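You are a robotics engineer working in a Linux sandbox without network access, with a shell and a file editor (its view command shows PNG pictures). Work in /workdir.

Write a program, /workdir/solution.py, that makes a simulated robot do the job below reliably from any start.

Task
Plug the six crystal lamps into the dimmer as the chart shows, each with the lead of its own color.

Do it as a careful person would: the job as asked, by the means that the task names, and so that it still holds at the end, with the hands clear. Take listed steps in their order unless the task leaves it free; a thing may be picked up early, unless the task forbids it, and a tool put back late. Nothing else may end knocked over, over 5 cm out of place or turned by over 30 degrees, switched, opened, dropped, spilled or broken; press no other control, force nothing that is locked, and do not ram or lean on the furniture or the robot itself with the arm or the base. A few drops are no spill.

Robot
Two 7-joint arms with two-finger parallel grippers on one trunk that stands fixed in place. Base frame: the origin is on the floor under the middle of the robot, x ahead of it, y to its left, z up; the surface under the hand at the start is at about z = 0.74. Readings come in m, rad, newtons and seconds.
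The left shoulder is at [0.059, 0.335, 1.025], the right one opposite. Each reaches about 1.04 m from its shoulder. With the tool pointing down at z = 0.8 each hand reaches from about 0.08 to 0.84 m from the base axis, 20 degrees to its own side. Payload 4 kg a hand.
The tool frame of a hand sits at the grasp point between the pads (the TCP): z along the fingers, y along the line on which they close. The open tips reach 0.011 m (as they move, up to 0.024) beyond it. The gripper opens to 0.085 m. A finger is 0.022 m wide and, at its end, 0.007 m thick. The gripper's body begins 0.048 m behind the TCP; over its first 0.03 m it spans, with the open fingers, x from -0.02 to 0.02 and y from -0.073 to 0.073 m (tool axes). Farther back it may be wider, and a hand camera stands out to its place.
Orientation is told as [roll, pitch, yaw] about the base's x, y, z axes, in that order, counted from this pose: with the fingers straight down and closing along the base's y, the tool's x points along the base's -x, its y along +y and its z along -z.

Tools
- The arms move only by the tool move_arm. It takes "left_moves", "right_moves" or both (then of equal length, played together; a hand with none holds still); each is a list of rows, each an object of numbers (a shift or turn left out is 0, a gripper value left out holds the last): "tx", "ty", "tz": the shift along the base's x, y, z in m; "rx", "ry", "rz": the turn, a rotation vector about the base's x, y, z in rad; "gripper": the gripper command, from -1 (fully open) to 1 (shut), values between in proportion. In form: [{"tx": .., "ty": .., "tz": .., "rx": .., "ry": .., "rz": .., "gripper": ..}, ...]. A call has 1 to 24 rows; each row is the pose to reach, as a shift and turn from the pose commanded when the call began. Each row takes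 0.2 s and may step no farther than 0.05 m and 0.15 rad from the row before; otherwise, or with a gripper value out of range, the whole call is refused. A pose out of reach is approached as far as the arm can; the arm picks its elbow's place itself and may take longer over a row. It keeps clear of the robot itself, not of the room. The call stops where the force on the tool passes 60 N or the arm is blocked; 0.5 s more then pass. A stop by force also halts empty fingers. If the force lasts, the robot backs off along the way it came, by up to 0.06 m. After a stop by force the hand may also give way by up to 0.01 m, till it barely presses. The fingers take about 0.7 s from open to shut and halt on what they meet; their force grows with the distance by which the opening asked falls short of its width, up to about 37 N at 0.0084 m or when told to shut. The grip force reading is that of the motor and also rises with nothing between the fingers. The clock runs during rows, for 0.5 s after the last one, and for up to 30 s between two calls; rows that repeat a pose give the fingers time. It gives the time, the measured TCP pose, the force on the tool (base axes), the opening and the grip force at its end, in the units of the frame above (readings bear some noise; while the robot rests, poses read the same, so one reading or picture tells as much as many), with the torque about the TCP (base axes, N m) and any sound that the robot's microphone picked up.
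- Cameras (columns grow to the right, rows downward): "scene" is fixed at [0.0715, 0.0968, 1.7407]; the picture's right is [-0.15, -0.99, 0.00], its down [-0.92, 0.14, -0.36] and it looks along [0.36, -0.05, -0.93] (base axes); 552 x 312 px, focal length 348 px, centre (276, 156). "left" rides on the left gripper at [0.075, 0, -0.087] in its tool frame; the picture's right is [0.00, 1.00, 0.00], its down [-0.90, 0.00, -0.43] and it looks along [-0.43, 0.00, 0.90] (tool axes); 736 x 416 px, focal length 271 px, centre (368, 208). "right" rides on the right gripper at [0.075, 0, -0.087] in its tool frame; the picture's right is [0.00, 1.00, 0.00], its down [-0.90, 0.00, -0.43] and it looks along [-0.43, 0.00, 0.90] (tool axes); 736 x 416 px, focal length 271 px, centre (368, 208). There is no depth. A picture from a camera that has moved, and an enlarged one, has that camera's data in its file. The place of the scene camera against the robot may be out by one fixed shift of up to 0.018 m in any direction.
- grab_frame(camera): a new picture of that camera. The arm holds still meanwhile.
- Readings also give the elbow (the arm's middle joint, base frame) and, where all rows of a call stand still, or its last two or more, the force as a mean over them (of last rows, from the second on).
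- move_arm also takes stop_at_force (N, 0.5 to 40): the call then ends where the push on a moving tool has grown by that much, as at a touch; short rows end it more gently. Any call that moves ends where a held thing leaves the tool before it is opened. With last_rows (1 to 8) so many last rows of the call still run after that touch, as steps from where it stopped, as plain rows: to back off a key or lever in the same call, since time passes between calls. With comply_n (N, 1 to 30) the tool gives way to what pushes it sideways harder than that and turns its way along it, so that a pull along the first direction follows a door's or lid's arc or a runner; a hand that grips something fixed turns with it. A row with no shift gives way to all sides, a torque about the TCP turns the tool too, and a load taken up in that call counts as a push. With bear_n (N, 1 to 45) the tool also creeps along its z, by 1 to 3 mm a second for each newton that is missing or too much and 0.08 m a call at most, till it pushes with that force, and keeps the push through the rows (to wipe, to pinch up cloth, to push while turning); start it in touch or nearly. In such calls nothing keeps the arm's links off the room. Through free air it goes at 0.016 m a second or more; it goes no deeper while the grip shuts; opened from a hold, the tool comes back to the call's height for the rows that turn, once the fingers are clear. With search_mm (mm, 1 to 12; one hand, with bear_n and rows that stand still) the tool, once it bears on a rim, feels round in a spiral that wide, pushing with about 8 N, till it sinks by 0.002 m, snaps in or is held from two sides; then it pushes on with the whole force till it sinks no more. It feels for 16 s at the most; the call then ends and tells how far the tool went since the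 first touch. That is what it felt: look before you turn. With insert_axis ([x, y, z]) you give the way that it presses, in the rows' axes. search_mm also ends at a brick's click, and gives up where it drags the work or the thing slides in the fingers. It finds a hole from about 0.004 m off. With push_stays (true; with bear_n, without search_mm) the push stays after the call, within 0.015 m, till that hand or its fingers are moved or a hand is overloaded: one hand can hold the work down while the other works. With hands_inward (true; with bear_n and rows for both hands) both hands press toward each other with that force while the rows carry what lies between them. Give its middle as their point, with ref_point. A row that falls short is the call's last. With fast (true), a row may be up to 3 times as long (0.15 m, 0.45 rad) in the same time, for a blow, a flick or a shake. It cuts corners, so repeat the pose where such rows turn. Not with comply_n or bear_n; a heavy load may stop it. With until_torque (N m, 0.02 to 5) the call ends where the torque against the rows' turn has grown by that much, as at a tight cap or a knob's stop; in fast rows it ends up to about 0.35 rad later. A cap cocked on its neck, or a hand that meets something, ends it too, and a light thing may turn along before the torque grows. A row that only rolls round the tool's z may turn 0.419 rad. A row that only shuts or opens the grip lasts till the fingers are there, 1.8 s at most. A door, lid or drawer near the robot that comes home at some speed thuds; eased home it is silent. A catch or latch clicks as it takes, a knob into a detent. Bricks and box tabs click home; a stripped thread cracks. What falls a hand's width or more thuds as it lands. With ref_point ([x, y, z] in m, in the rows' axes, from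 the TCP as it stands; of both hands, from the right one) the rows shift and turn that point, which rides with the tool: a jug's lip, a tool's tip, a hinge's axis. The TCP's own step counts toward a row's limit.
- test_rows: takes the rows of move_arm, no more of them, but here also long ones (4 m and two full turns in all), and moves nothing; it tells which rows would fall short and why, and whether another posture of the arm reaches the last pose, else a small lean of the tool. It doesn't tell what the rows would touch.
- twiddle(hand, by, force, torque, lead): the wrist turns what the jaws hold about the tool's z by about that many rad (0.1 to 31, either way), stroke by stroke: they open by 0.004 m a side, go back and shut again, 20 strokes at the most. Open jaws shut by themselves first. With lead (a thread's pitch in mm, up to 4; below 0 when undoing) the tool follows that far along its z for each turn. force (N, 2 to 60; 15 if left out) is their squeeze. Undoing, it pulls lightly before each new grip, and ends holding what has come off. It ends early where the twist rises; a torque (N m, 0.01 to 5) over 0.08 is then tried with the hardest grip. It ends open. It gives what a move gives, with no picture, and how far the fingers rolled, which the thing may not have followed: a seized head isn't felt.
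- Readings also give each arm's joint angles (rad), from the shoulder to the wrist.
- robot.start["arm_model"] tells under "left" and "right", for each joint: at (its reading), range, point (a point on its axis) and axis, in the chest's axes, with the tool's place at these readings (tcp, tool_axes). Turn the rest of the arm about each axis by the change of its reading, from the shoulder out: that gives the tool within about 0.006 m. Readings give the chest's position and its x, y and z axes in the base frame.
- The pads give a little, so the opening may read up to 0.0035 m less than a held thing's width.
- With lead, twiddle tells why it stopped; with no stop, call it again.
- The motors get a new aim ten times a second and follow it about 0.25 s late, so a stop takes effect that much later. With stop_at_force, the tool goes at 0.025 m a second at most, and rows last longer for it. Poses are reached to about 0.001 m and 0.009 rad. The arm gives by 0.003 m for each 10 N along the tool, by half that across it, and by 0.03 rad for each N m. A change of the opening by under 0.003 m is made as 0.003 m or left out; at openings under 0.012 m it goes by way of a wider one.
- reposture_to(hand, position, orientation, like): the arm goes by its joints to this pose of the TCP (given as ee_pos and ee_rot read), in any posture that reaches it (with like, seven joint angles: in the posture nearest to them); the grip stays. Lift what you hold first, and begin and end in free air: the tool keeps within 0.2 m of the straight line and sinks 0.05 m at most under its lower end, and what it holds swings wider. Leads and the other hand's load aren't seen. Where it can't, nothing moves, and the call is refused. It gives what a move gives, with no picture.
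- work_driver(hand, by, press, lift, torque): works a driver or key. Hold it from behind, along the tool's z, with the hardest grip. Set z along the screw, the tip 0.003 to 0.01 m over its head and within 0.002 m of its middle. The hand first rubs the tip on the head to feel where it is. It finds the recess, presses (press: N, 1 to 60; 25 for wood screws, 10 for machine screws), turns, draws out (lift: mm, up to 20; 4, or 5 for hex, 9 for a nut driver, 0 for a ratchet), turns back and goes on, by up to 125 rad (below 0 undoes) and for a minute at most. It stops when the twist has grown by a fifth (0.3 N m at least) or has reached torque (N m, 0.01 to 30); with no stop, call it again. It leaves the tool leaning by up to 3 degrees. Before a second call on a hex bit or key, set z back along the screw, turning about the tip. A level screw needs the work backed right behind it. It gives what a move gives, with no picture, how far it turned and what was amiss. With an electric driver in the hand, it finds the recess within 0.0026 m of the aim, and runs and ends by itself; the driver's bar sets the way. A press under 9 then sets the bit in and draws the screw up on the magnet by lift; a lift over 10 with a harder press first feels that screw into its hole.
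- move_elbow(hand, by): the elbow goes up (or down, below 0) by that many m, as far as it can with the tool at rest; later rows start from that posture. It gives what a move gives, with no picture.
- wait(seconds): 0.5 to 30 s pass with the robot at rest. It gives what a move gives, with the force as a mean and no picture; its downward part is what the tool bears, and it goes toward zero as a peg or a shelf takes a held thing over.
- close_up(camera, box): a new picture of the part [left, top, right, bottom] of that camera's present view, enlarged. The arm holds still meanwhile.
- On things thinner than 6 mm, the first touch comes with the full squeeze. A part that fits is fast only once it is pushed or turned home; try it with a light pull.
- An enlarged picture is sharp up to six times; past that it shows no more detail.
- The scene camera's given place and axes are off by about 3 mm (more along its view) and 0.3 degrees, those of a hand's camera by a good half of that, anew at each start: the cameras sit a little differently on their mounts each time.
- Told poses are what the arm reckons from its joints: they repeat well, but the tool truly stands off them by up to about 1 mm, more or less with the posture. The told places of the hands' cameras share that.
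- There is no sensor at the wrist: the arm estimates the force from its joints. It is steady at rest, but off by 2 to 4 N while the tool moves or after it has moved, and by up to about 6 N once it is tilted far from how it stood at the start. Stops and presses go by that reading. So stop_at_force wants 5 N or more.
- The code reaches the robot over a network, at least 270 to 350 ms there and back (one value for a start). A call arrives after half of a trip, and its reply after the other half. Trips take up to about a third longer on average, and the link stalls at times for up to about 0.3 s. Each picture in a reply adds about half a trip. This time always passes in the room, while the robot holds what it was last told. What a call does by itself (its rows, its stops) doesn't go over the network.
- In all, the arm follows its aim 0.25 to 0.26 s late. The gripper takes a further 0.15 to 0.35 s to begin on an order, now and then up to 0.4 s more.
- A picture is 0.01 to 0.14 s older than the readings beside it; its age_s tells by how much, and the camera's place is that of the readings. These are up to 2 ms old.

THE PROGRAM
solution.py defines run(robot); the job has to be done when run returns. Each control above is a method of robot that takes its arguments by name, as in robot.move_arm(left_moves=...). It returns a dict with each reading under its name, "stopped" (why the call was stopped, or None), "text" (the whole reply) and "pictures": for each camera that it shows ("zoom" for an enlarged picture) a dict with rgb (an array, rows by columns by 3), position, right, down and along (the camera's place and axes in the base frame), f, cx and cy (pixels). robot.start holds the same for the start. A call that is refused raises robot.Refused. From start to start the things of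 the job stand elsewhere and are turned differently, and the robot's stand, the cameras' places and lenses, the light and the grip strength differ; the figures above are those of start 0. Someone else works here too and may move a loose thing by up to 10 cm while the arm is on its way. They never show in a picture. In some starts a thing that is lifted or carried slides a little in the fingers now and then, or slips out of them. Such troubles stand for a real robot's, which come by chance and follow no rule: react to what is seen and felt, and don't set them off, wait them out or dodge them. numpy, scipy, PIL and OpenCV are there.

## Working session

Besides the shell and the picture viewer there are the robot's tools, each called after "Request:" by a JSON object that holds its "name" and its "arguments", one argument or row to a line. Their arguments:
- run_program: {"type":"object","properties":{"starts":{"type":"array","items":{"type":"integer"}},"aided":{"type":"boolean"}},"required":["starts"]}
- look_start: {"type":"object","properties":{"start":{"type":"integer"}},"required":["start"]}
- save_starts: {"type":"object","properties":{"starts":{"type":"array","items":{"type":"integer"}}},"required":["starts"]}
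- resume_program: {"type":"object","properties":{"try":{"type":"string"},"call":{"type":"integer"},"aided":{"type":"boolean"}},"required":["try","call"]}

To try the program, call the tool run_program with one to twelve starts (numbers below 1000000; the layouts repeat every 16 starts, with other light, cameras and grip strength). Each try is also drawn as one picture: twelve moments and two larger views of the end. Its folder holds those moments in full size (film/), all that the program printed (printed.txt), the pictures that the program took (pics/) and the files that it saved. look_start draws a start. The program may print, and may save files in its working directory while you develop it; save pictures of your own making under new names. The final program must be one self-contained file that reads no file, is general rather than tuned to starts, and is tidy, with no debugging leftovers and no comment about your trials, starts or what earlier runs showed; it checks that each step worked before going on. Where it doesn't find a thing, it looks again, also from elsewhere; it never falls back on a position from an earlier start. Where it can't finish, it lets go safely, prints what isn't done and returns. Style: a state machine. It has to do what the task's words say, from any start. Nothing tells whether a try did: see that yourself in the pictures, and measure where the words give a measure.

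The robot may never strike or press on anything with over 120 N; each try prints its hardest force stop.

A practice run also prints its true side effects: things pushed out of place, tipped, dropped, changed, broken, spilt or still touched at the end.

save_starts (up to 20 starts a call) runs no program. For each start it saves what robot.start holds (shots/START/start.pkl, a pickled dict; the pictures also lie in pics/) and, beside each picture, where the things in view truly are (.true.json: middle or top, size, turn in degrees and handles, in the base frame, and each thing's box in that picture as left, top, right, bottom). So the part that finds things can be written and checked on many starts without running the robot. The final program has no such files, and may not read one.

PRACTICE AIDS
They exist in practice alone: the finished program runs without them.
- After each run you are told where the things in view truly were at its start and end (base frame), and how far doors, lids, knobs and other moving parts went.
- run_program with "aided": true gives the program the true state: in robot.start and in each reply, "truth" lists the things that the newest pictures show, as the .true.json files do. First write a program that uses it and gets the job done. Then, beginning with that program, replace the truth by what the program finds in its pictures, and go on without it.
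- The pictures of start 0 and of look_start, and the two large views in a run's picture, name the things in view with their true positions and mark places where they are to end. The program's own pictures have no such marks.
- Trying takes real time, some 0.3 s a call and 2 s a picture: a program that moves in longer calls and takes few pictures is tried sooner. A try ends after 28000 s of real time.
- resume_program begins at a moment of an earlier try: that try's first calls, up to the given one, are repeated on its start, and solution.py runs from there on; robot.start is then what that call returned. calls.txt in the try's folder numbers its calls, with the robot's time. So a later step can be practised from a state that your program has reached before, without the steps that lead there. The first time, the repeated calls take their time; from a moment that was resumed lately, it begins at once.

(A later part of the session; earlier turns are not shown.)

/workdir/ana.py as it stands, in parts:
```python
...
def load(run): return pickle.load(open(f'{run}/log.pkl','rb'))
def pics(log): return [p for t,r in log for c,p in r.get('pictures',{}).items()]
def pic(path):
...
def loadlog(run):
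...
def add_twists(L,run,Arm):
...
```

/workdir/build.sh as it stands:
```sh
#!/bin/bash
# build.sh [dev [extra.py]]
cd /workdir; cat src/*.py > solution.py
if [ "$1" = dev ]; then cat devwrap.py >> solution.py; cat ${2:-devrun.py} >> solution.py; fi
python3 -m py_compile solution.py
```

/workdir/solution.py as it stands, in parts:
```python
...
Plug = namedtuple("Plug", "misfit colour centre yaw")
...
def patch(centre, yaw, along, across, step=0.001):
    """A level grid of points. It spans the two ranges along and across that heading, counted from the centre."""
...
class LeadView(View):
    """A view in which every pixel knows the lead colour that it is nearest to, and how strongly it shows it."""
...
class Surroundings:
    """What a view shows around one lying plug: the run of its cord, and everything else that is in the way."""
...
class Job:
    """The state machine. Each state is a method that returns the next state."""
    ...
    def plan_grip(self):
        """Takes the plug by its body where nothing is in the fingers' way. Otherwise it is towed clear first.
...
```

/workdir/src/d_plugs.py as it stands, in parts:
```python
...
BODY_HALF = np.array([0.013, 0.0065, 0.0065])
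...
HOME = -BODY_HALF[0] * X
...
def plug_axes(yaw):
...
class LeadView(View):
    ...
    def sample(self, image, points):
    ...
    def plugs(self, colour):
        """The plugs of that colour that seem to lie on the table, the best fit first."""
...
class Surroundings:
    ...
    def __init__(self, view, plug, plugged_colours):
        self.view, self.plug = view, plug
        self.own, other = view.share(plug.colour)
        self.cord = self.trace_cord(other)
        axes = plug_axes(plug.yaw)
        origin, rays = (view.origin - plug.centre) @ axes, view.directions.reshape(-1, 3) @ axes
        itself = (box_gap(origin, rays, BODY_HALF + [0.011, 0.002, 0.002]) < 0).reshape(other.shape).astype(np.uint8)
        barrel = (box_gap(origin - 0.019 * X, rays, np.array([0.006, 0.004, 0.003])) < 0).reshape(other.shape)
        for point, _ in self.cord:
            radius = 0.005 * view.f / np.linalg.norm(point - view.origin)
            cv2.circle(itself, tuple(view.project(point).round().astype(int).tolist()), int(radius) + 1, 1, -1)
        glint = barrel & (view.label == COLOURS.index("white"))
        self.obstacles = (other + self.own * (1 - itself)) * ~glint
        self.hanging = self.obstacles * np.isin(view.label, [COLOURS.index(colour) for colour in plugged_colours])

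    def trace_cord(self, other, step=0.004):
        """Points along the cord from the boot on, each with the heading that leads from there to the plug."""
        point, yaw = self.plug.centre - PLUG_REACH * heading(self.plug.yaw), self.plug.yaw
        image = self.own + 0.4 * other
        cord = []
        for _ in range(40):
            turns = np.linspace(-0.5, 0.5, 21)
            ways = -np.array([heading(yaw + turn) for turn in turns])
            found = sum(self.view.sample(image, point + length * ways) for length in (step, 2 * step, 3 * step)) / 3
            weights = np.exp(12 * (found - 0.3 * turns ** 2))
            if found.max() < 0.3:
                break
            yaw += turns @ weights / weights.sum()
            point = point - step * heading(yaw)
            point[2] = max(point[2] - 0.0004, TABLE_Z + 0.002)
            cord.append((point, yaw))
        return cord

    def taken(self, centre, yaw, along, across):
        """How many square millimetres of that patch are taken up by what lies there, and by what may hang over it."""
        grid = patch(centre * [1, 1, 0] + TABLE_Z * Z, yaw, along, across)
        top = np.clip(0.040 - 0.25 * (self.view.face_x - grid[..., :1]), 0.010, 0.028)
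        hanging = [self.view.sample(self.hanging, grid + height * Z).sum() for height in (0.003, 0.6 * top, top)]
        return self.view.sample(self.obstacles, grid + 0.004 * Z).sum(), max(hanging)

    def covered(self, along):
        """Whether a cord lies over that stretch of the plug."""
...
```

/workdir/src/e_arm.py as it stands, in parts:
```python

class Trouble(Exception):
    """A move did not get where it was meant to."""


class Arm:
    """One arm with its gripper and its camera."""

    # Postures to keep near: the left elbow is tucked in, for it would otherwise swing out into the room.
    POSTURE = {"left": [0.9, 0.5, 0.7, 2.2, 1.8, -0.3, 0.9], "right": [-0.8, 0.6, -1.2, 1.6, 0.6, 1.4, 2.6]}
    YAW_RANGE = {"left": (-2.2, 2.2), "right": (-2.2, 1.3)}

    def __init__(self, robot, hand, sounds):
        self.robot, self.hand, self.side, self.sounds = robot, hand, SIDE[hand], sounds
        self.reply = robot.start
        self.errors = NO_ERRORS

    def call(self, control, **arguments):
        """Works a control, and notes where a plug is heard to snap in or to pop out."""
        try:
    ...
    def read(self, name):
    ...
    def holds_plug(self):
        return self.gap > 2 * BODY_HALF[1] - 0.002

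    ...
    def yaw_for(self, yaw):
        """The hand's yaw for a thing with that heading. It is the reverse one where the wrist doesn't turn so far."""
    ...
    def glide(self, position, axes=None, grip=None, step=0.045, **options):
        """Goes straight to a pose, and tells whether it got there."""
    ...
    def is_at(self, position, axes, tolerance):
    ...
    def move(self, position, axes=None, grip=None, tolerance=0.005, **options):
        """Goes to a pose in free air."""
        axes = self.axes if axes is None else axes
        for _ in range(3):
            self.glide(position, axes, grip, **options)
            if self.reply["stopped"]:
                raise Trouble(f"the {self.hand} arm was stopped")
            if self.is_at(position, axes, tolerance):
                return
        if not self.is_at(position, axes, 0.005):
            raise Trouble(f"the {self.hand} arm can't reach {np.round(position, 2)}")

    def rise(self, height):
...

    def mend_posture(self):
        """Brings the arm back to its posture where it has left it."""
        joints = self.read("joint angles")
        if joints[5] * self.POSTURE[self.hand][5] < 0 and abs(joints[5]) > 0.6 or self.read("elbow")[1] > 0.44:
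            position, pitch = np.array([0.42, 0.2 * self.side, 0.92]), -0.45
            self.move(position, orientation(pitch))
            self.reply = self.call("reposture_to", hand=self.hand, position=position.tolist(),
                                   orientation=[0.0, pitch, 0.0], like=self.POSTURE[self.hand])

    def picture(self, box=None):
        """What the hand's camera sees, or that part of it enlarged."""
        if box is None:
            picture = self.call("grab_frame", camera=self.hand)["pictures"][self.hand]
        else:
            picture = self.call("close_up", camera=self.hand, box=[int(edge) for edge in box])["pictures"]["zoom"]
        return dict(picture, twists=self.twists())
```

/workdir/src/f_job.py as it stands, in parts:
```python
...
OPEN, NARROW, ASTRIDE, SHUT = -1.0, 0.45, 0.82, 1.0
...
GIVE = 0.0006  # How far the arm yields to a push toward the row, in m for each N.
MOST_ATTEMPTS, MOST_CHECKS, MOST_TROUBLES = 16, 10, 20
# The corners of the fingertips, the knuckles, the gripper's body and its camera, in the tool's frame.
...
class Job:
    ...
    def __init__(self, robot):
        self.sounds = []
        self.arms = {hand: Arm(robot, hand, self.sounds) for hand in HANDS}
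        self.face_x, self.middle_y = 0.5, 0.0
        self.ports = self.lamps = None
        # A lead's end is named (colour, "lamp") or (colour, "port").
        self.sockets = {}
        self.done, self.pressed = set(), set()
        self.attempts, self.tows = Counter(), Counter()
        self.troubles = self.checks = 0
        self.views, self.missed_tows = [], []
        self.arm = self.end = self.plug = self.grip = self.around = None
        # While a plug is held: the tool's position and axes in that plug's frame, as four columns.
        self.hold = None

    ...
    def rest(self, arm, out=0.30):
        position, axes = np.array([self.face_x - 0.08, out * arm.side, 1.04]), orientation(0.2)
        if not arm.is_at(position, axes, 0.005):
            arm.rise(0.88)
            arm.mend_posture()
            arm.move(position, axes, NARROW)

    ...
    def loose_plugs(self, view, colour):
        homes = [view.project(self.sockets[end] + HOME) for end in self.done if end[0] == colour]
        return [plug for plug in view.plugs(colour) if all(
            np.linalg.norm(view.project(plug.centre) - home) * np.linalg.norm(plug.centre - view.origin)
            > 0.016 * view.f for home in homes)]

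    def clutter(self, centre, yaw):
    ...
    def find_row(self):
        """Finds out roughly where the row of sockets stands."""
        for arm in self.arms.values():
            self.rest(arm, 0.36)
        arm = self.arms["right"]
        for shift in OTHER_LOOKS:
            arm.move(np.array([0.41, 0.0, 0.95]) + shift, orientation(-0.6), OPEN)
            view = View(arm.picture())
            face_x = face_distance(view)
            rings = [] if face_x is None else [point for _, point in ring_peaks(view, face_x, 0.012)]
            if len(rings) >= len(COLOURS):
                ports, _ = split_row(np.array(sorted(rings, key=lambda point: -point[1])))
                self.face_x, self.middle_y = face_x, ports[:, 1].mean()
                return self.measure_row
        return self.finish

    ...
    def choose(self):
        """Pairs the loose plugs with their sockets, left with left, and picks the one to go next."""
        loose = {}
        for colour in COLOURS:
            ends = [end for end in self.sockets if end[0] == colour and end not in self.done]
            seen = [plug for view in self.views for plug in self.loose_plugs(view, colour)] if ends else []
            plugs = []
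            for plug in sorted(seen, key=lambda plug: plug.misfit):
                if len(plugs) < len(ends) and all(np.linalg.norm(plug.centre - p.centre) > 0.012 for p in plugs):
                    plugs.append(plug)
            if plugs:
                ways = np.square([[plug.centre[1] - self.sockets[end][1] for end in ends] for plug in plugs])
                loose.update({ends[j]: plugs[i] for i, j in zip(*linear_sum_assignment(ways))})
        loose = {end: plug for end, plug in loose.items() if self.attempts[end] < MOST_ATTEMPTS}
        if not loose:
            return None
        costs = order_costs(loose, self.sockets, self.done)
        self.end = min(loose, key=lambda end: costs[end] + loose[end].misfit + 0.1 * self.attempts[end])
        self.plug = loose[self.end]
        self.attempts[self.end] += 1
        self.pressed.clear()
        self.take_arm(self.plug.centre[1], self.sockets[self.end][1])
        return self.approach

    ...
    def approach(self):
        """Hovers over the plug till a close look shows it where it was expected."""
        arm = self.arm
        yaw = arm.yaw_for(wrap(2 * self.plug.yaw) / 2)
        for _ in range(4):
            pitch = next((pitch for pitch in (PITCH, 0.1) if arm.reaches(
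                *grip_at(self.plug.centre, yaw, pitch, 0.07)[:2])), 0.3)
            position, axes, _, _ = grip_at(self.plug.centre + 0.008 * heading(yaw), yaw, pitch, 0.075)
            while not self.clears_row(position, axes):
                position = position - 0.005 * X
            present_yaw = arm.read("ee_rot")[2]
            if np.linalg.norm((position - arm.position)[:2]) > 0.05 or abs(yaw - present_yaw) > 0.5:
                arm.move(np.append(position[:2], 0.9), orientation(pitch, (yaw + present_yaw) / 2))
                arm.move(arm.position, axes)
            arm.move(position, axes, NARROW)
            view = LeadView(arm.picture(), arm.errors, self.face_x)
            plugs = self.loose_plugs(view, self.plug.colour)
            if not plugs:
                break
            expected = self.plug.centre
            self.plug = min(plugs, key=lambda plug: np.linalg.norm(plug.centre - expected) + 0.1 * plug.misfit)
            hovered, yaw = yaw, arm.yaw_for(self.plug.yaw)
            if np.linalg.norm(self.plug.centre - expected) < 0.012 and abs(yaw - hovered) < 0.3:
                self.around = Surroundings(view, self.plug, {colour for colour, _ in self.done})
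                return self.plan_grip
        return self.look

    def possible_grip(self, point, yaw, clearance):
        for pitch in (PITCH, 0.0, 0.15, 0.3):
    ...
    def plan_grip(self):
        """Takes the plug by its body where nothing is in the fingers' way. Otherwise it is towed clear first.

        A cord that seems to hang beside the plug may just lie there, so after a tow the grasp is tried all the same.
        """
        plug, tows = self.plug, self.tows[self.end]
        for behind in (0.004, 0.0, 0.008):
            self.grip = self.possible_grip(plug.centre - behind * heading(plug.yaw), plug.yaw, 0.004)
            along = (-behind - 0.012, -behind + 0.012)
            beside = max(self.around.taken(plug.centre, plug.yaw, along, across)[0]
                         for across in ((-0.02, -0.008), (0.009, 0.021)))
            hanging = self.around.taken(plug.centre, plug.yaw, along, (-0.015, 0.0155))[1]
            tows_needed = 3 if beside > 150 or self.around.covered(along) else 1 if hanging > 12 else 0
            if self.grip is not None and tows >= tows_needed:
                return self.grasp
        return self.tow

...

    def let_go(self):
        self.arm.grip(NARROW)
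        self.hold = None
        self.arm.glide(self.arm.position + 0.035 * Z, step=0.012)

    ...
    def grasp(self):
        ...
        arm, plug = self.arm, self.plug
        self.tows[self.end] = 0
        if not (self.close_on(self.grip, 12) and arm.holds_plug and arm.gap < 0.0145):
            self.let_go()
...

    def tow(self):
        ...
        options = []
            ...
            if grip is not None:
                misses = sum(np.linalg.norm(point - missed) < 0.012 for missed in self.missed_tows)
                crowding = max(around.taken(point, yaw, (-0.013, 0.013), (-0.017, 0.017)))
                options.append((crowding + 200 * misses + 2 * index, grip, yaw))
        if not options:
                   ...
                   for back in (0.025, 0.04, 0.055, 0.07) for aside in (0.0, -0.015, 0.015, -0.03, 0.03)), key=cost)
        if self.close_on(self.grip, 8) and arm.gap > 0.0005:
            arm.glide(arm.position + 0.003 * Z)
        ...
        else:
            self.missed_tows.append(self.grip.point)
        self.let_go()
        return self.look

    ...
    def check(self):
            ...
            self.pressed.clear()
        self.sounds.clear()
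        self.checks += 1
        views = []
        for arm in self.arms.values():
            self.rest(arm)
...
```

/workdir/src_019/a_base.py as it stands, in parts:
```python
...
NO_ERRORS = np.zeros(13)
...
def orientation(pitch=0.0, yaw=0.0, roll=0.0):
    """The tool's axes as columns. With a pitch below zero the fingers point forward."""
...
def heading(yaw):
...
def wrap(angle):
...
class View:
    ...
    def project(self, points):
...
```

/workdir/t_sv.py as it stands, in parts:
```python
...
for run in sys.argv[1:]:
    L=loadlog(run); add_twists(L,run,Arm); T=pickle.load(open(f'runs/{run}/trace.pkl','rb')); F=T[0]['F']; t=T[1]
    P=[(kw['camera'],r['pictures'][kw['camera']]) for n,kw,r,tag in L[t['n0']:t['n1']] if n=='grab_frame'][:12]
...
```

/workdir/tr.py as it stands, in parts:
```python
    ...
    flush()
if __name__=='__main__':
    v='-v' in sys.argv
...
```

Request:
{"name": "resume_program", "arguments": {
  "try": "020_start101",
  "call": 220,
  "aided": true
}}

```text
start 101: the program ran to its end; ended at 443 s after 13 calls; force stops 0; side effects: pink lead a is still touched; picture: runs/023_start101/film.png
truly, at the start (base frame, m): yellow lead middle [0.393, 0.306, 0.743]; yellow plug middle [0.505, 0.343, 0.746], turned -89.0 degrees; yellow plug middle [0.507, 0.275, 0.746], turned -89.0 degrees; purple lead middle [0.318, 0.11, 0.744]; purple plug middle [0.404, 0.192, 0.746], turned -63.0 degrees; purple plug middle [0.434, 0.132, 0.746], turned -65.0 degrees; pink lead middle [0.321, 0.056, 0.744]; pink plug middle [0.439, 0.056, 0.746], turned -105.0 degrees; pink plug middle [0.419, -0.009, 0.746], turned -106.0 degrees; green lead middle [0.386, 0.001, 0.743]; green plug middle [0.494, -0.047, 0.746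], turned -97.0 degrees; green plug middle [0.502, 0.02, 0.746], turned -97.0 degrees; white lead middle [0.36, -0.21, 0.743]; white plug middle [0.476, -0.192, 0.746], turned -65.0 degrees; white plug middle [0.447, -0.131, 0.746], turned -65.0 degrees; blue lead middle [0.339, -0.37, 0.743]
truly, at the end (base frame, m): yellow lead middle [0.393, 0.306, 0.743]; yellow plug middle [0.505, 0.343, 0.746], turned -89.0 degrees; yellow plug middle [0.507, 0.275, 0.746], turned -89.0 degrees; purple lead middle [0.351, 0.057, 0.744]; purple plug middle [0.403, 0.188, 0.746], turned -31.0 degrees; purple plug middle [0.407, 0.11, 0.748], turned -6.0 degrees; pink lead middle [0.399, -0.079, 0.75]; pink plug middle [0.419, 0.094, 0.746], turned -27.0 degrees; pink plug middle [0.534, -0.174, 0.77], turned -91.0 degrees; green lead middle [0.431, 0.042, 0.747]; green plug middle [0.523, -0.064, 0.746], turned -107.0 degrees; green plug middle [0.534, 0.155, 0.77], turned -89.0 degrees; white lead middle [0.456, -0.22, 0.755]; white plug middle [0.534, -0.375, 0.77], turned -90.0 degrees; white plug middle [0.534, -0.092, 0.77], turned -90.0 degrees; blue lead middle [0.451, -0.146, 0.757]
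blocked z776.6 F [ 0.   1.6 -0.6] g23.1 [('pur', [-9.0, 23.1, -30.6], 84, 90), ('pin', [3.0, 6.1, -28.6], 61, 96)]
pressed z776.5 F [-0.8  2.   5. ] g23.1 [('pur', [-9.1, 23.2, -30.5], 84, 90), ('pin', [2.9, 6.2, -28.5], 61, 96)]
spread z773.5 F [ 0.2 -0.2  5.3] g43.2 [('pur', [-9.6, 23.7, -26.5], 85, 90), ('pin', [2.4, 7.7, -26.5], 61, 94)]
up z784.4 F [ 0.8  1.2 -1.3] g23.1 [('pur', [-10.3, 22.5, -36.4], 84, 85), ('pin', [0.7, 5.5, -38.4], 61, 90)]
down z776.3 F [ 0.7  0.5 -0.1] g23.1 [('pur', [-10.5, 23.7, -30.3], 84, 90), ('pin', [0.5, 7.7, -28.3], 62, 95)]
shut z777.2 F [-0.2  0.9  2. ] g0.0 [('pur', [-9.4, 23.9, -29.2], 84, 85), ('pin', [2.6, 7.9, -31.2], 63, 90)]
```

```bash
cd /workdir && cat t_tow.py; python3 - <<'E'
def sub(path,old,new):
    s=open(path).read(); assert s.count(old)==1,(path,old,s.count(old)); open(path,'w').write(s.replace(old,new))
A='src/e_arm.py'; J='src/f_job.py'; D='src/d_plugs.py'
# posture
sub(A,'''    POSTURE = {"left": [0.9, 0.5, 0.7, 2.2, 1.8, -0.3, 0.9], "right": [-0.8, 0.6, -1.2, 1.6, 0.6, 1.4, 2.6]}
''','''    POSTURE = {"left": [0.9, 0.5, 0.7, 2.2, 1.8, -0.3, 0.9], "right": [-0.6, 0.6, -1.1, 1.4, 0.4, 1.6, 2.6]}
    # How far each joint may go past zero from there, and a free place and pitch at which to take that posture.
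    LEEWAY = np.array([2.0, 0.0, 0.5, 0.0, 0.3, 0.3, 2.2])
    POSTURE_POSE = {"left": ([0.42, 0.2, 0.92], -0.45), "right": ([0.42, -0.3, 1.06], 0.1)}
''')
sub(A,'''        self.errors = NO_ERRORS

''','''        self.errors = NO_ERRORS
        self.posture_is_sound = False

''')
sub(A,'''        if not self.is_at(position, axes, 0.005):
            raise Trouble''','''        if not self.is_at(position, axes, 0.005):
            self.posture_is_sound = False
            raise Trouble''')
s=open(A).read(); a=s.index('    def mend_posture'); b=s.index('    def picture')
s=s[:a]+'''    def mend_posture(self):
        """Takes the arm's posture anew where that is unknown, has been left, or has let a move fall short."""
        strayed = (self.read("joint angles") * np.sign(self.POSTURE[self.hand]) < -self.LEEWAY).any()
        if strayed or self.read("elbow")[1] > 0.44 or not self.posture_is_sound:
            position, pitch = self.POSTURE_POSE[self.hand]
            self.glide(np.array(position), orientation(pitch))
            self.reply = self.call("reposture_to", hand=self.hand, position=position, orientation=[0.0, pitch, 0.0],
                                   like=self.POSTURE[self.hand])
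            self.posture_is_sound = True

'''+s[b:]
open(A,'w').write(s)
sub(J,'''        if not arm.is_at(position, axes, 0.005):
            arm.rise''','''        if not (arm.is_at(position, axes, 0.005) and arm.posture_is_sound):
            arm.rise''')
# phantoms
sub(J,'''        self.views, self.missed_tows = [], []
''','''        self.views, self.false_sightings, self.missed_grips = [], [], []
''')
sub(J,'''        homes = [view.project(self.sockets[end] + HOME) for end in self.done if end[0] == colour]
        return [plug for plug in view.plugs(colour) if all(
            np.linalg.norm(view.project(plug.centre) - home) * np.linalg.norm(plug.centre - view.origin)
            > 0.016 * view.f for home in homes)]
''','''        """The plugs of that colour in that view, without those that sit in their sockets."""
        homes = [view.project(self.sockets[end] + HOME) for end in self.done if end[0] == colour]
        return [plug for plug in view.plugs(colour) if all(
            np.linalg.norm(view.project(plug.centre) - home) * np.linalg.norm(plug.centre - view.origin)
            > 0.016 * view.f for home in homes)]
''')
sub(J,'''            plugs = []
            for plug in sorted(seen, key=lambda plug: plug.misfit):
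                if len(plugs) < len(ends) and all(np.linalg.norm(plug.centre - p.centre) > 0.012 for p in plugs):
                    plugs.append(plug)
''','''            plugs, false = [], [plug for plug in self.false_sightings if plug.colour == colour]
            for plug in sorted(seen, key=lambda plug: plug.misfit):
                is_new = all(np.linalg.norm(plug.centre - known.centre) > 0.012 for known in plugs + false)
                if is_new and len(plugs) < len(ends):
                    plugs.append(plug)
''')
sub(J,'''        arm = self.arm
        yaw = arm.yaw_for(wrap(2 * self.plug.yaw) / 2)
''','''        arm, sighting = self.arm, self.plug
        yaw = arm.yaw_for(wrap(2 * self.plug.yaw) / 2)
''')
sub(J,'''                return self.plan_grip
        return self.look
''','''                return self.plan_grip
        self.false_sightings.append(sighting)
        return self.look
''')
sub(J,'''        self.sounds.clear()
        self.checks += 1
''','''        self.sounds.clear()
        self.false_sightings.clear()
        self.checks += 1
''')
# grips
s=open(J).read(); a=s.index('        plug, tows = self.plug, self.tows[self.end]'); b=s.index('    def let_go')
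s=s[:a]+'''        plug, around = self.plug, self.around
        options = []
        for behind, aside in itertools.product((0.004, 0.0, 0.008), (0.0, -0.004, 0.004)):
            grip = self.possible_grip(plug.centre + plug_axes(plug.yaw) @ [-behind, aside, 0.0], plug.yaw, 0.004)
            along = (-behind - 0.012, -behind + 0.012)
            beside = max(around.taken(plug.centre, plug.yaw, along, across)[0]
                         for across in ((aside - 0.02, -0.008), (0.009, aside + 0.021)))
            hanging = around.taken(plug.centre, plug.yaw, along, (aside - 0.015, aside + 0.0155))[1]
            tows_needed = 3 if beside > 150 or around.covered(along) else 1 if hanging > 12 else 0
            if grip is not None and self.tows[self.end] >= tows_needed:
                oddness = 10000 * abs(aside) + 5000 * abs(behind - 0.004)
                options.append((beside + hanging + oddness + 200 * self.misses(grip, 0.003), grip))
        if not options:
            return self.tow
        self.grip = min(options, key=lambda option: option[0])[1]
        return self.grasp

    def misses(self, grip, reach):
        """How often a grip has failed near that one."""
        return sum(np.linalg.norm(grip.point - missed.point) < reach for missed in self.missed_grips)

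    def close_on(self, grip, force, gaps):
        """Lowers the fingers to that grip and shuts them. Tells whether they hold a thing as wide as they should."""
        arm = self.arm
        arm.move(grip.position + 0.02 * Z, grip.axes)
        arm.glide(grip.position, grip.axes, stop_at_force=force)
        if arm.position[2] < grip.position[2] + 0.002:
            arm.grip(SHUT)
            if gaps[0] < arm.gap < gaps[1]:
                return True
        self.missed_grips.append(grip)
        return False

'''+s[b:]
open(J,'w').write(s)
sub(J,'''        if not (self.close_on(self.grip, 12) and arm.holds_plug and arm.gap < 0.0145):''','''        if not self.close_on(self.grip, 12, PLUG_GAPS):''')
sub(J,'''                misses = sum(np.linalg.norm(point - missed) < 0.012 for missed in self.missed_tows)
''','')
sub(J,'''crowding + 200 * misses + 2 * index''','''crowding + 200 * self.misses(grip, 0.012) + 2 * index''')
sub(J,'''        if self.close_on(self.grip, 8) and arm.gap > 0.0005:''','''        if self.close_on(self.grip, 8, CORD_GAPS):''')
sub(J,'''        else:
            self.missed_tows.append(self.grip.point)
''','')
sub(A,'''        return self.gap > 2 * BODY_HALF[1] - 0.002''','''        return self.gap > PLUG_GAPS[0]''')
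sub(A,'''class Trouble(Exception):''','''# What the fingers' opening may read with a plug, and with a cord, between them.
PLUG_GAPS, CORD_GAPS = (0.011, 0.0145), (0.0005, 0.02)


class Trouble(Exception):''')
sub(J,'MOST_ATTEMPTS, MOST_CHECKS, MOST_TROUBLES = 16, 10, 20','MOST_ATTEMPTS, MOST_CHECKS, MOST_TROUBLES = 25, 10, 30')
sub(D,'''        self.hanging = self.obstacles * np.isin''','''        width = int(0.0085 * view.f / np.linalg.norm(origin)) + 1
        self.bodies = cv2.morphologyEx(self.obstacles.astype(np.float32), cv2.MORPH_OPEN,
                                       cv2.getStructuringElement(cv2.MORPH_ELLIPSE, (width, width)))
        self.hanging = self.obstacles * np.isin''')
sub(D,'''        """How many square millimetres of that patch are taken up by what lies there, and by what may hang over it."""
''','''        """How many square millimetres of that patch are taken up by what lies there, and by what may hang over it.

        Other plugs count many times over, for the fingers can't pass over them as they can over a cord.
        """
''')
sub(D,'''        return self.view.sample(self.obstacles, grid + 0.004 * Z).sum(), max(hanging)''','''        lying = self.view.sample(self.obstacles, grid + 0.004 * Z) + 8 * self.view.sample(self.bodies, grid + 0.008 * Z)
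        return lying.sum(), max(hanging)''')
sub(D,'''            turns = np.linspace(-0.5, 0.5, 21)
            ways = -np.array([heading(yaw + turn) for turn in turns])
            found = sum(self.view.sample(image, point + length * ways) for length in (step, 2 * step, 3 * step)) / 3
            weights = np.exp(12 * (found - 0.3 * turns ** 2))
''','''            turns = np.linspace(-0.8, 0.8, 33)
            arcs = step * np.cumsum([[heading(yaw + part * turn) for part in (1.0, 1.3, 1.6)] for turn in turns], axis=1)
            found = self.view.sample(image, point - arcs).mean(axis=1)
            weights = np.exp(12 * (found - 0.3 * turns ** 2))
''')
E
./build.sh
```

```text
import sys,pickle,glob,numpy as np
out=[]
for run in sorted(sum((glob.glob(f'runs/{a}*') for a in sys.argv[1:]),[])):
    T=pickle.load(open(f'{run}/trace.pkl','rb')); L=pickle.load(open(f'{run}/log.pkl','rb'))
    for t in T:
        if t['state']=='tow' and t['n1']>t['n0']:
            h=t['hand']; C=L[t['n0']:t['n1']]; g=[(i,r) for i,(_,kw,r,_) in enumerate(C) if kw.get(h+'_moves')==[{'gripper':1.0}]]
            d=np.linalg.norm(t['grip'][2]-t['plug'][2])
            out.append((round(d*1000), '%.1f/%.0f%s'%(g[0][1][h+'_finger_gap']*1000,1000*np.linalg.norm(np.array(C[-1][2][h+'_ee_pos'])[:2]-g[0][1][h+'_ee_pos'][:2]),'!' if any(c[2]['stopped'] for c in C[g[0][0]:]) else '') if g else 'STOP'))
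print(sorted(out))
```

```bash
cd /workdir && cat src_019/*.py > /tmp/old_sol.py && cat > t_grip.py <<'E'
import sys,glob,pickle,types,importlib.util
from ana import *
from collections import Counter
from multiprocessing import Pool
def mod(p):
    s=importlib.util.spec_from_file_location('m'+str(abs(hash(p))),p); m=importlib.util.module_from_spec(s); s.loader.exec_module(m); return m
N=mod('/workdir/solution.py'); O=mod('/tmp/old_sol.py')
def overlap(grip,truth,plug):
    # how deep another plug body reaches under a finger (mm, >0 = hit)
    best=-99
    fing=np.concatenate([N.patch(grip.point,grip.yaw,(-0.011,0.0115),a).reshape(-1,3) for a in((-0.0195,-0.0115),(0.012,0.020))])
    for t in truth:
        if 'plug' in t['name'] and t['centre'][2]<0.757 and np.linalg.norm((np.array(t['centre'])-plug.centre)[:2])>0.006:
            q=(fing-t['centre'])@N.plug_axes(np.radians(t['yaw']+90)); best=max(best,-1000*np.maximum(abs(q[:,0])-0.013,abs(q[:,1])-0.0065).min())
    return best
def one(run):
    L=loadlog(run); add_twists(L,run,N.Arm); T=pickle.load(open(f'runs/{run}/trace.pkl','rb')); S0=pickle.load(open('shots/0/start.pkl','rb')); out=[]; tows=Counter()
    for k,t in enumerate(T):
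        if t['state']=='grasp': tows[t['end']]=0
        if t['state']=='tow': tows[t['end']]+=1
        if t['state']!='plan_grip': continue
        r=L[t['n0']-1][2]; h=t['hand']; res=[]
        for M in(O,N):
            job=M.Job(types.SimpleNamespace(start=S0)); job.face_x=t['F']; job.arm=job.arms[h]; job.end=t['end']; job.tows=Counter(tows); job.plug=M.Plug(*t['plug'])
            v=M.LeadView(r['pictures'][h],t['mounts'][h],t['F']); job.around=M.Surroundings(v,job.plug,{c for c,_ in t['done']})
            nx=job.plan_grip().__name__
            d=(job.grip.point-job.plug.centre)@M.plug_axes(job.plug.yaw)*1000 if nx=='grasp' else None
            res.append((nx,None if d is None else tuple(np.round(d[:2]).astype(int).tolist()),round(overlap(job.grip,r['truth'],job.plug),1) if nx=='grasp' else None,len(job.around.cord)))
            if M is N and (res[0][3]<20 or res[1][3]<20):
                im=v.rgb[:,:,::-1].copy()
                for p,_ in job.around.cord: cv2.circle(im,tuple(v.project(p).round().astype(int).tolist()),1,(0,0,0),-1)
                im=np.ascontiguousarray(im[:250,120:616][::-1,::-1]); cv2.putText(im,f"{run[-3:]}:{t['n0']} {res[0][3]}>{res[1][3]}",(4,14),0,0.5,(0,255,255),1); cv2.imwrite(f"/tmp/tr_{run}_{t['n0']}.png",im)
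        out.append((run,t['n0'],res))
    return out
if __name__=='__main__':
    runs=[r[5:] for a in sys.argv[1:] for r in sorted(glob.glob(f'runs/{a}*'))]
    A=sum(Pool(6).map(one,runs),[]); print(len(A),Counter((r[0][0],r[1][0],r[1][1]) for _,_,r in A))
    for run,n,r in A:
        if r[0][0]!=r[1][0] or any(x[2] is not None and x[2]>-0.5 for x in r): print(run[4:],n,r)
    print('trace',np.percentile([r[0][3] for _,_,r in A],[2,5,10,50]),np.percentile([r[1][3] for _,_,r in A],[2,5,10,50]))
E
rm -f /tmp/tr_*; time python3 t_grip.py 019_ 020_; ls /tmp/tr_* | wc -l
```

```text
318 Counter({('grasp', 'grasp', (-4, 0)): 235, ('tow', 'tow', None): 37, ('grasp', 'grasp', (0, 4)): 11, ('grasp', 'tow', None): 7, ('grasp', 'grasp', (0, 0)): 7, ('grasp', 'grasp', (-8, 0)): 4, ('tow', 'grasp', (0, 4)): 3, ('grasp', 'grasp', (-4, 4)): 2, ('tow', 'grasp', (-4, -4)): 2, ('grasp', 'grasp', (-4, -4)): 2, ('grasp', 'grasp', (-8, 4)): 2, ('tow', 'grasp', (-8, -4)): 2, ('tow', 'grasp', (-8, 4)): 1, ('tow', 'grasp', (0, -4)): 1, ('grasp', 'grasp', (0, -4)): 1, ('grasp', 'grasp', (-8, -4)): 1})
start0 110 [('grasp', (-4, 0), np.float64(4.5), 18), ('tow', None, None, 18)]
start0 126 [('grasp', (-4, 0), np.float64(5.9), 19), ('tow', None, None, 19)]
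start0 138 [('grasp', (-4, 0), np.float64(4.2), 18), ('tow', None, None, 18)]
start0 157 [('grasp', (-4, 0), np.float64(4.1), 19), ('grasp', (0, 4), np.float64(0.7), 19)]
start10 177 [('tow', None, None, 19), ('grasp', (-8, 4), -99, 19)]
start10 332 [('tow', None, None, 19), ('grasp', (-4, -4), np.float64(-26.0), 19)]
start11 180 [('tow', None, None, 18), ('grasp', (0, 4), np.float64(-6.1), 18)]
start12 202 [('tow', None, None, 18), ('grasp', (0, 4), -99, 18)]
start12 305 [('tow', None, None, 18), ('grasp', (0, -4), -99, 18)]
start13 262 [('tow', None, None, 18), ('grasp', (-4, -4), np.float64(-52.3), 18)]
start101 218 [('grasp', (-4, 0), np.float64(6.5), 17), ('grasp', (-8, -4), np.float64(5.9), 17)]
start101 353 [('grasp', (-4, 0), np.float64(6.4), 40), ('tow', None, None, 40)]
start101 423 [('grasp', (0, 0), np.float64(6.4), 40), ('tow', None, None, 40)]
start101 442 [('grasp', (0, 0), np.float64(6.4), 40), ('tow', None, None, 40)]
start101 461 [('grasp', (0, 0), np.float64(6.2), 40), ('tow', None, None, 40)]
start101 495 [('grasp', (-4, 0), np.float64(2.7), 4), ('grasp', (0, 4), np.float64(-2.9), 40)]
start101 511 [('grasp', (-4, 0), np.float64(4.8), 4), ('grasp', (0, 4), np.float64(-0.8), 40)]
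start101 527 [('grasp', (-4, 0), np.float64(4.6), 4), ('grasp', (0, 4), np.float64(-1.1), 40)]
start101 543 [('grasp', (-4, 0), np.float64(5.4), 4), ('grasp', (0, 4), np.float64(-0.2), 40)]
start101 559 [('grasp', (-4, 0), np.float64(5.3), 5), ('grasp', (0, 4), np.float64(-0.3), 40)]
start101 575 [('grasp', (-4, 0), np.float64(4.6), 4), ('grasp', (0, 4), np.float64(-1.0), 40)]
start101 591 [('grasp', (-4, 0), np.float64(5.4), 5), ('grasp', (0, 4), np.float64(-0.3), 40)]
start101 607 [('grasp', (-4, 0), np.float64(5.1), 4), ('grasp', (0, 4), np.float64(-0.5), 40)]
start101 623 [('grasp', (-4, 0), np.float64(5.3), 4), ('grasp', (0, 4), np.float64(0.3), 40)]
start106 287 [('tow', None, None, 18), ('grasp', (-8, -4), np.float64(-26.1), 18)]
start107 182 [('tow', None, None, 18), ('grasp', (0, 4), np.float64(-2.3), 18)]
start109 241 [('tow', None, None, 18), ('grasp', (-8, -4), np.float64(-52.6), 18)]
trace [ 4.34 17.   18.   18.  ] [17. 18. 18. 18.]
286
real	1m22.973s
user	2m32.567s
sys	0m10.169s
```

```bash
cd /workdir && rm /tmp/tr_*; python3 pv.py 019_start10:177 019_start10:332 019_start11:180 019_start12:202 019_start12:305 019_start13:262 020_start106:287 020_start107:182 020_start109:241
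```

```text
(no output)
```

View /workdir/v/a.png

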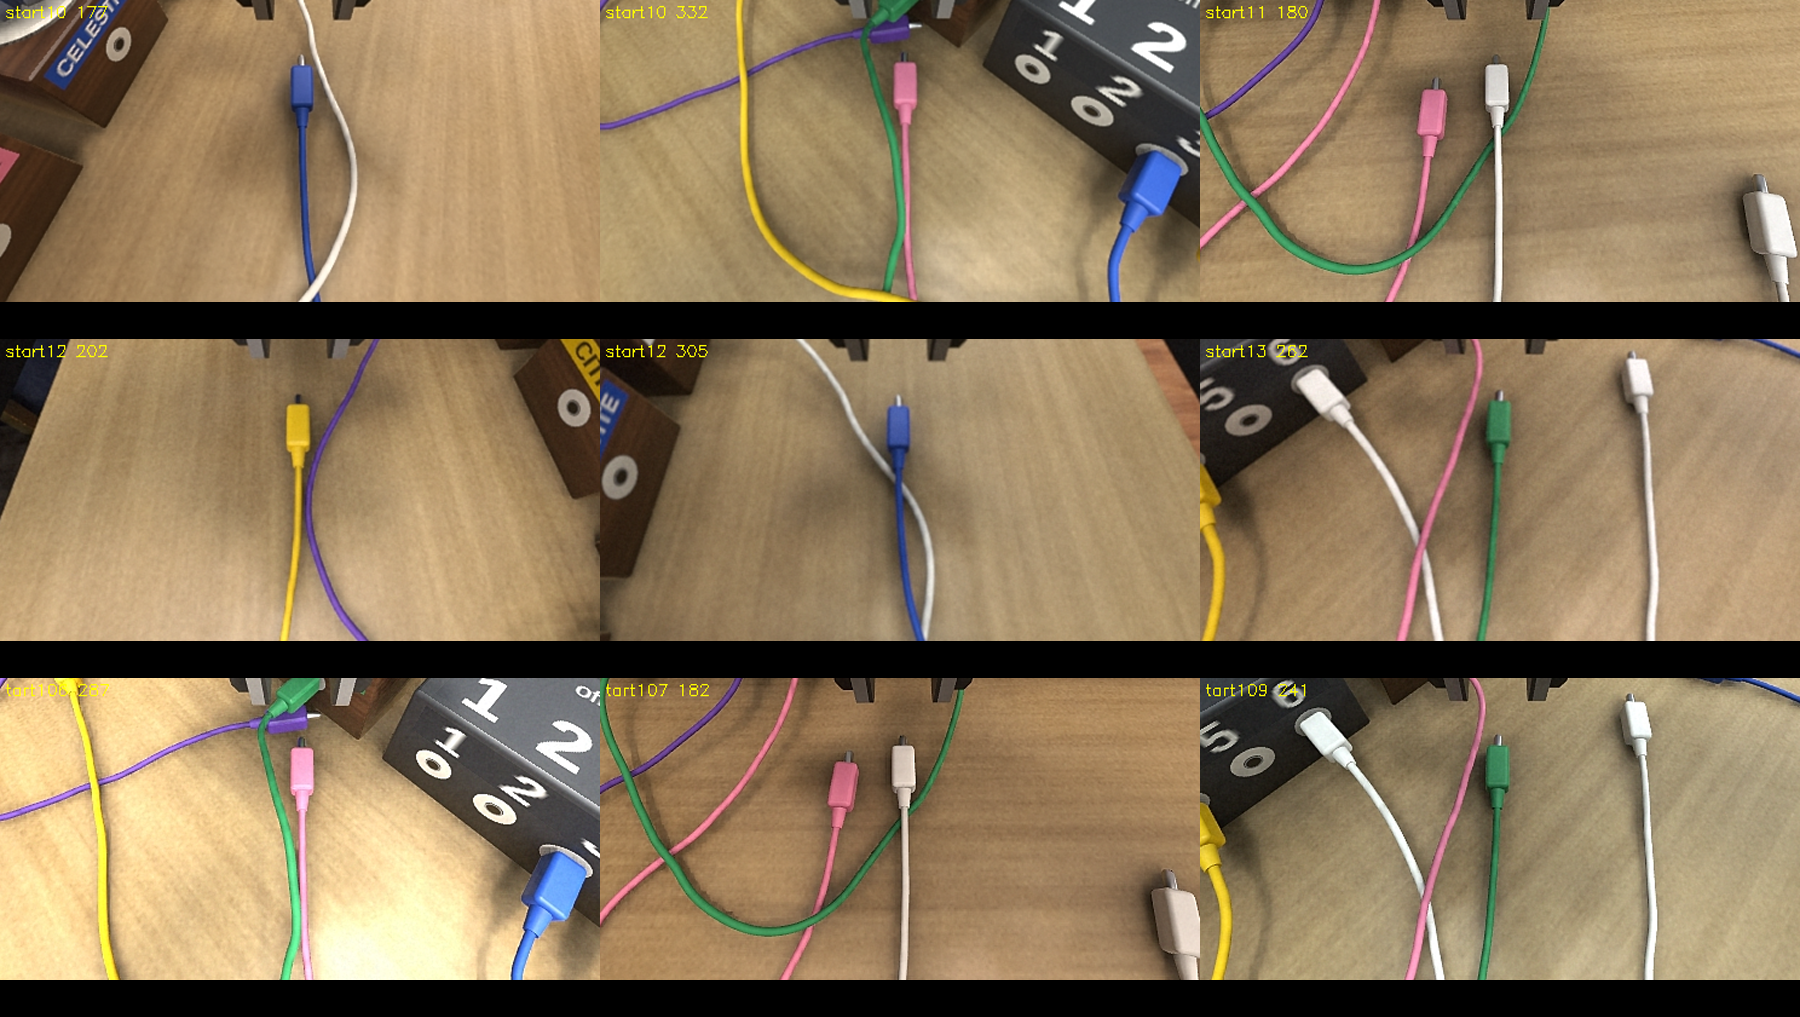

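```bash
cd /workdir && awk 'length>120{print FILENAME": "FNR": "$0}' solution.py; python3 - <<'E'
p='/workdir/src/d_plugs.py'; s=open(p).read()
s=s.replace('''            arcs = step * np.cumsum([[heading(yaw + part * turn) for part in (1.0, 1.3, 1.6)] for turn in turns], axis=1)
            found = self.view.sample(image, point - arcs).mean(axis=1)
''','''            ways = [[heading(yaw + part * turn) for part in (1.0, 1.3, 1.6)] for turn in turns]
            found = self.view.sample(image, point - step * np.cumsum(ways, axis=1)).mean(axis=1)
''')
open(p,'w').write(s)
E
./build.sh dev; python3 t_slip.py 020_ | awk '{print}' | cut -c1-140 | awk -F'[][]' '{split($(NF-1),a," "); if (a[1]>3.5||a[2]>4.5||a[3]>2.5||a[4]>4) print}'; python3 tr.py 020_start100 020_start10[3-9] 020_start11 | grep -v '^==' | grep -v 'TOW@[0-9]*$' | cut -c1-200
```

```text
solution.py: 460:             arcs = step * np.cumsum([[heading(yaw + part * turn) for part in (1.0, 1.3, 1.6)] for turn in turns], axis=1)
020_start106 253 ('pink', 'port') [  4.7  -0.3 -22.7  90. ] [ 12.3   5.3 -23.6  90. ] [8.2 5.7 1.  0. ]
020_start110 312 ('green', 'lamp') [  1.7   0.4 -23.8  90. ] [  0.1   3.9 -20.4  98. ] [1.6 3.5 3.6 8. ]
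101 green-p R (-0.124,-0.121) y-1.3 m0.09 ap1 y-1.3 m0.07 g@109 13.2 insert@117 [-6. -0.7 -0.1] [-4.4 -0.5 0.6] [-9.3 -0.7 -0.8] [-1.2 -0.6 0.2]S
314 white-l R (-0.069,-0.219) y-0.2 m0.08 ap1 y-0.2 m0.06 g@322 12.7 ERR[carry@328: the right arm was stopped] RECOVER@328
check@369  firm: -0.8 -0.5 -0.8 -0.9 -0.8 -1.0 -0.9 -0.4 -0.6 -0.5 -0.6 -0.7
check@346  firm: 0.5 0.2 0.3 0.6 0.7 0.4 -0.6 -0.5 -0.1 -1.7 -0.2 0.0
check@316  firm: 0.1 -0.1 0.4 -0.0 -0.2 0.2 -0.1 -0.0 -0.0 0.1 -0.3 -0.1
check@317  firm: 0.1 0.2 -10.0 -8.4! -5.9~! -0.1 -0.1 0.0 0.1 0.0 0.3 -0.1 0.2 0.6
check@426  firm: -0.5
241 pink-p L (-0.073,0.115) y0.9 m0.09 ap1 y0.9 m0.06 g@249 12.8 ERR[carry@255: the left arm was stopped] RECOVER@255
check@376  firm: 0.5 0.9 0.0 0.5 0.5 0.6 0.6 0.6 0.1 0.7 0.6 0.9
check@337  firm: 1.3 1.3 1.5 0.7 0.8 1.0 1.3 1.4 1.5 1.5 1.4 1.3
check@330  firm: -9.6 -8.8! -7.3! 0.6 0.5 0.5 0.2 0.3 -0.1 0.0 -10.0 0.8! -0.2 0.2 0.0
check@439  firm: 0.2
check@334  firm: 0.6 0.9 0.8 0.5 0.3 0.6 1.2 1.1 0.9 1.1 1.4 1.1
171 purple-p L (-0.094,0.154) y-0.7 m0.06 ap1 y-0.7 m0.07 g@179 12.8 insert@186 [-5.7 -0.3 1.5] [-5.2 -0.5 1.7] [-9.6 -0.6 0. ] [-8.6 -0.8 1.2] [-6.5 -0.4 2.3] [-4.6 -0.5 2.7] [-61.  -0.3 30.2]~ LAY_D
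299 green-l L (-0.105,-0.023) y-0.1 m0.10 ap1 y-0.1 m0.04 g@307 12.8 ERR[carry@314: the left arm was stopped] RECOVER@314
check@392  firm: -0.7 -0.8 -0.7 -11.0 -0.4! -0.9 -0.8 0.3 0.2 0.1 -0.5 -0.0 -0.1
check@306  firm: 0.5 1.0 0.8 0.5 0.8 0.8 0.3 0.1 0.4 0.4 0.5 0.7
```

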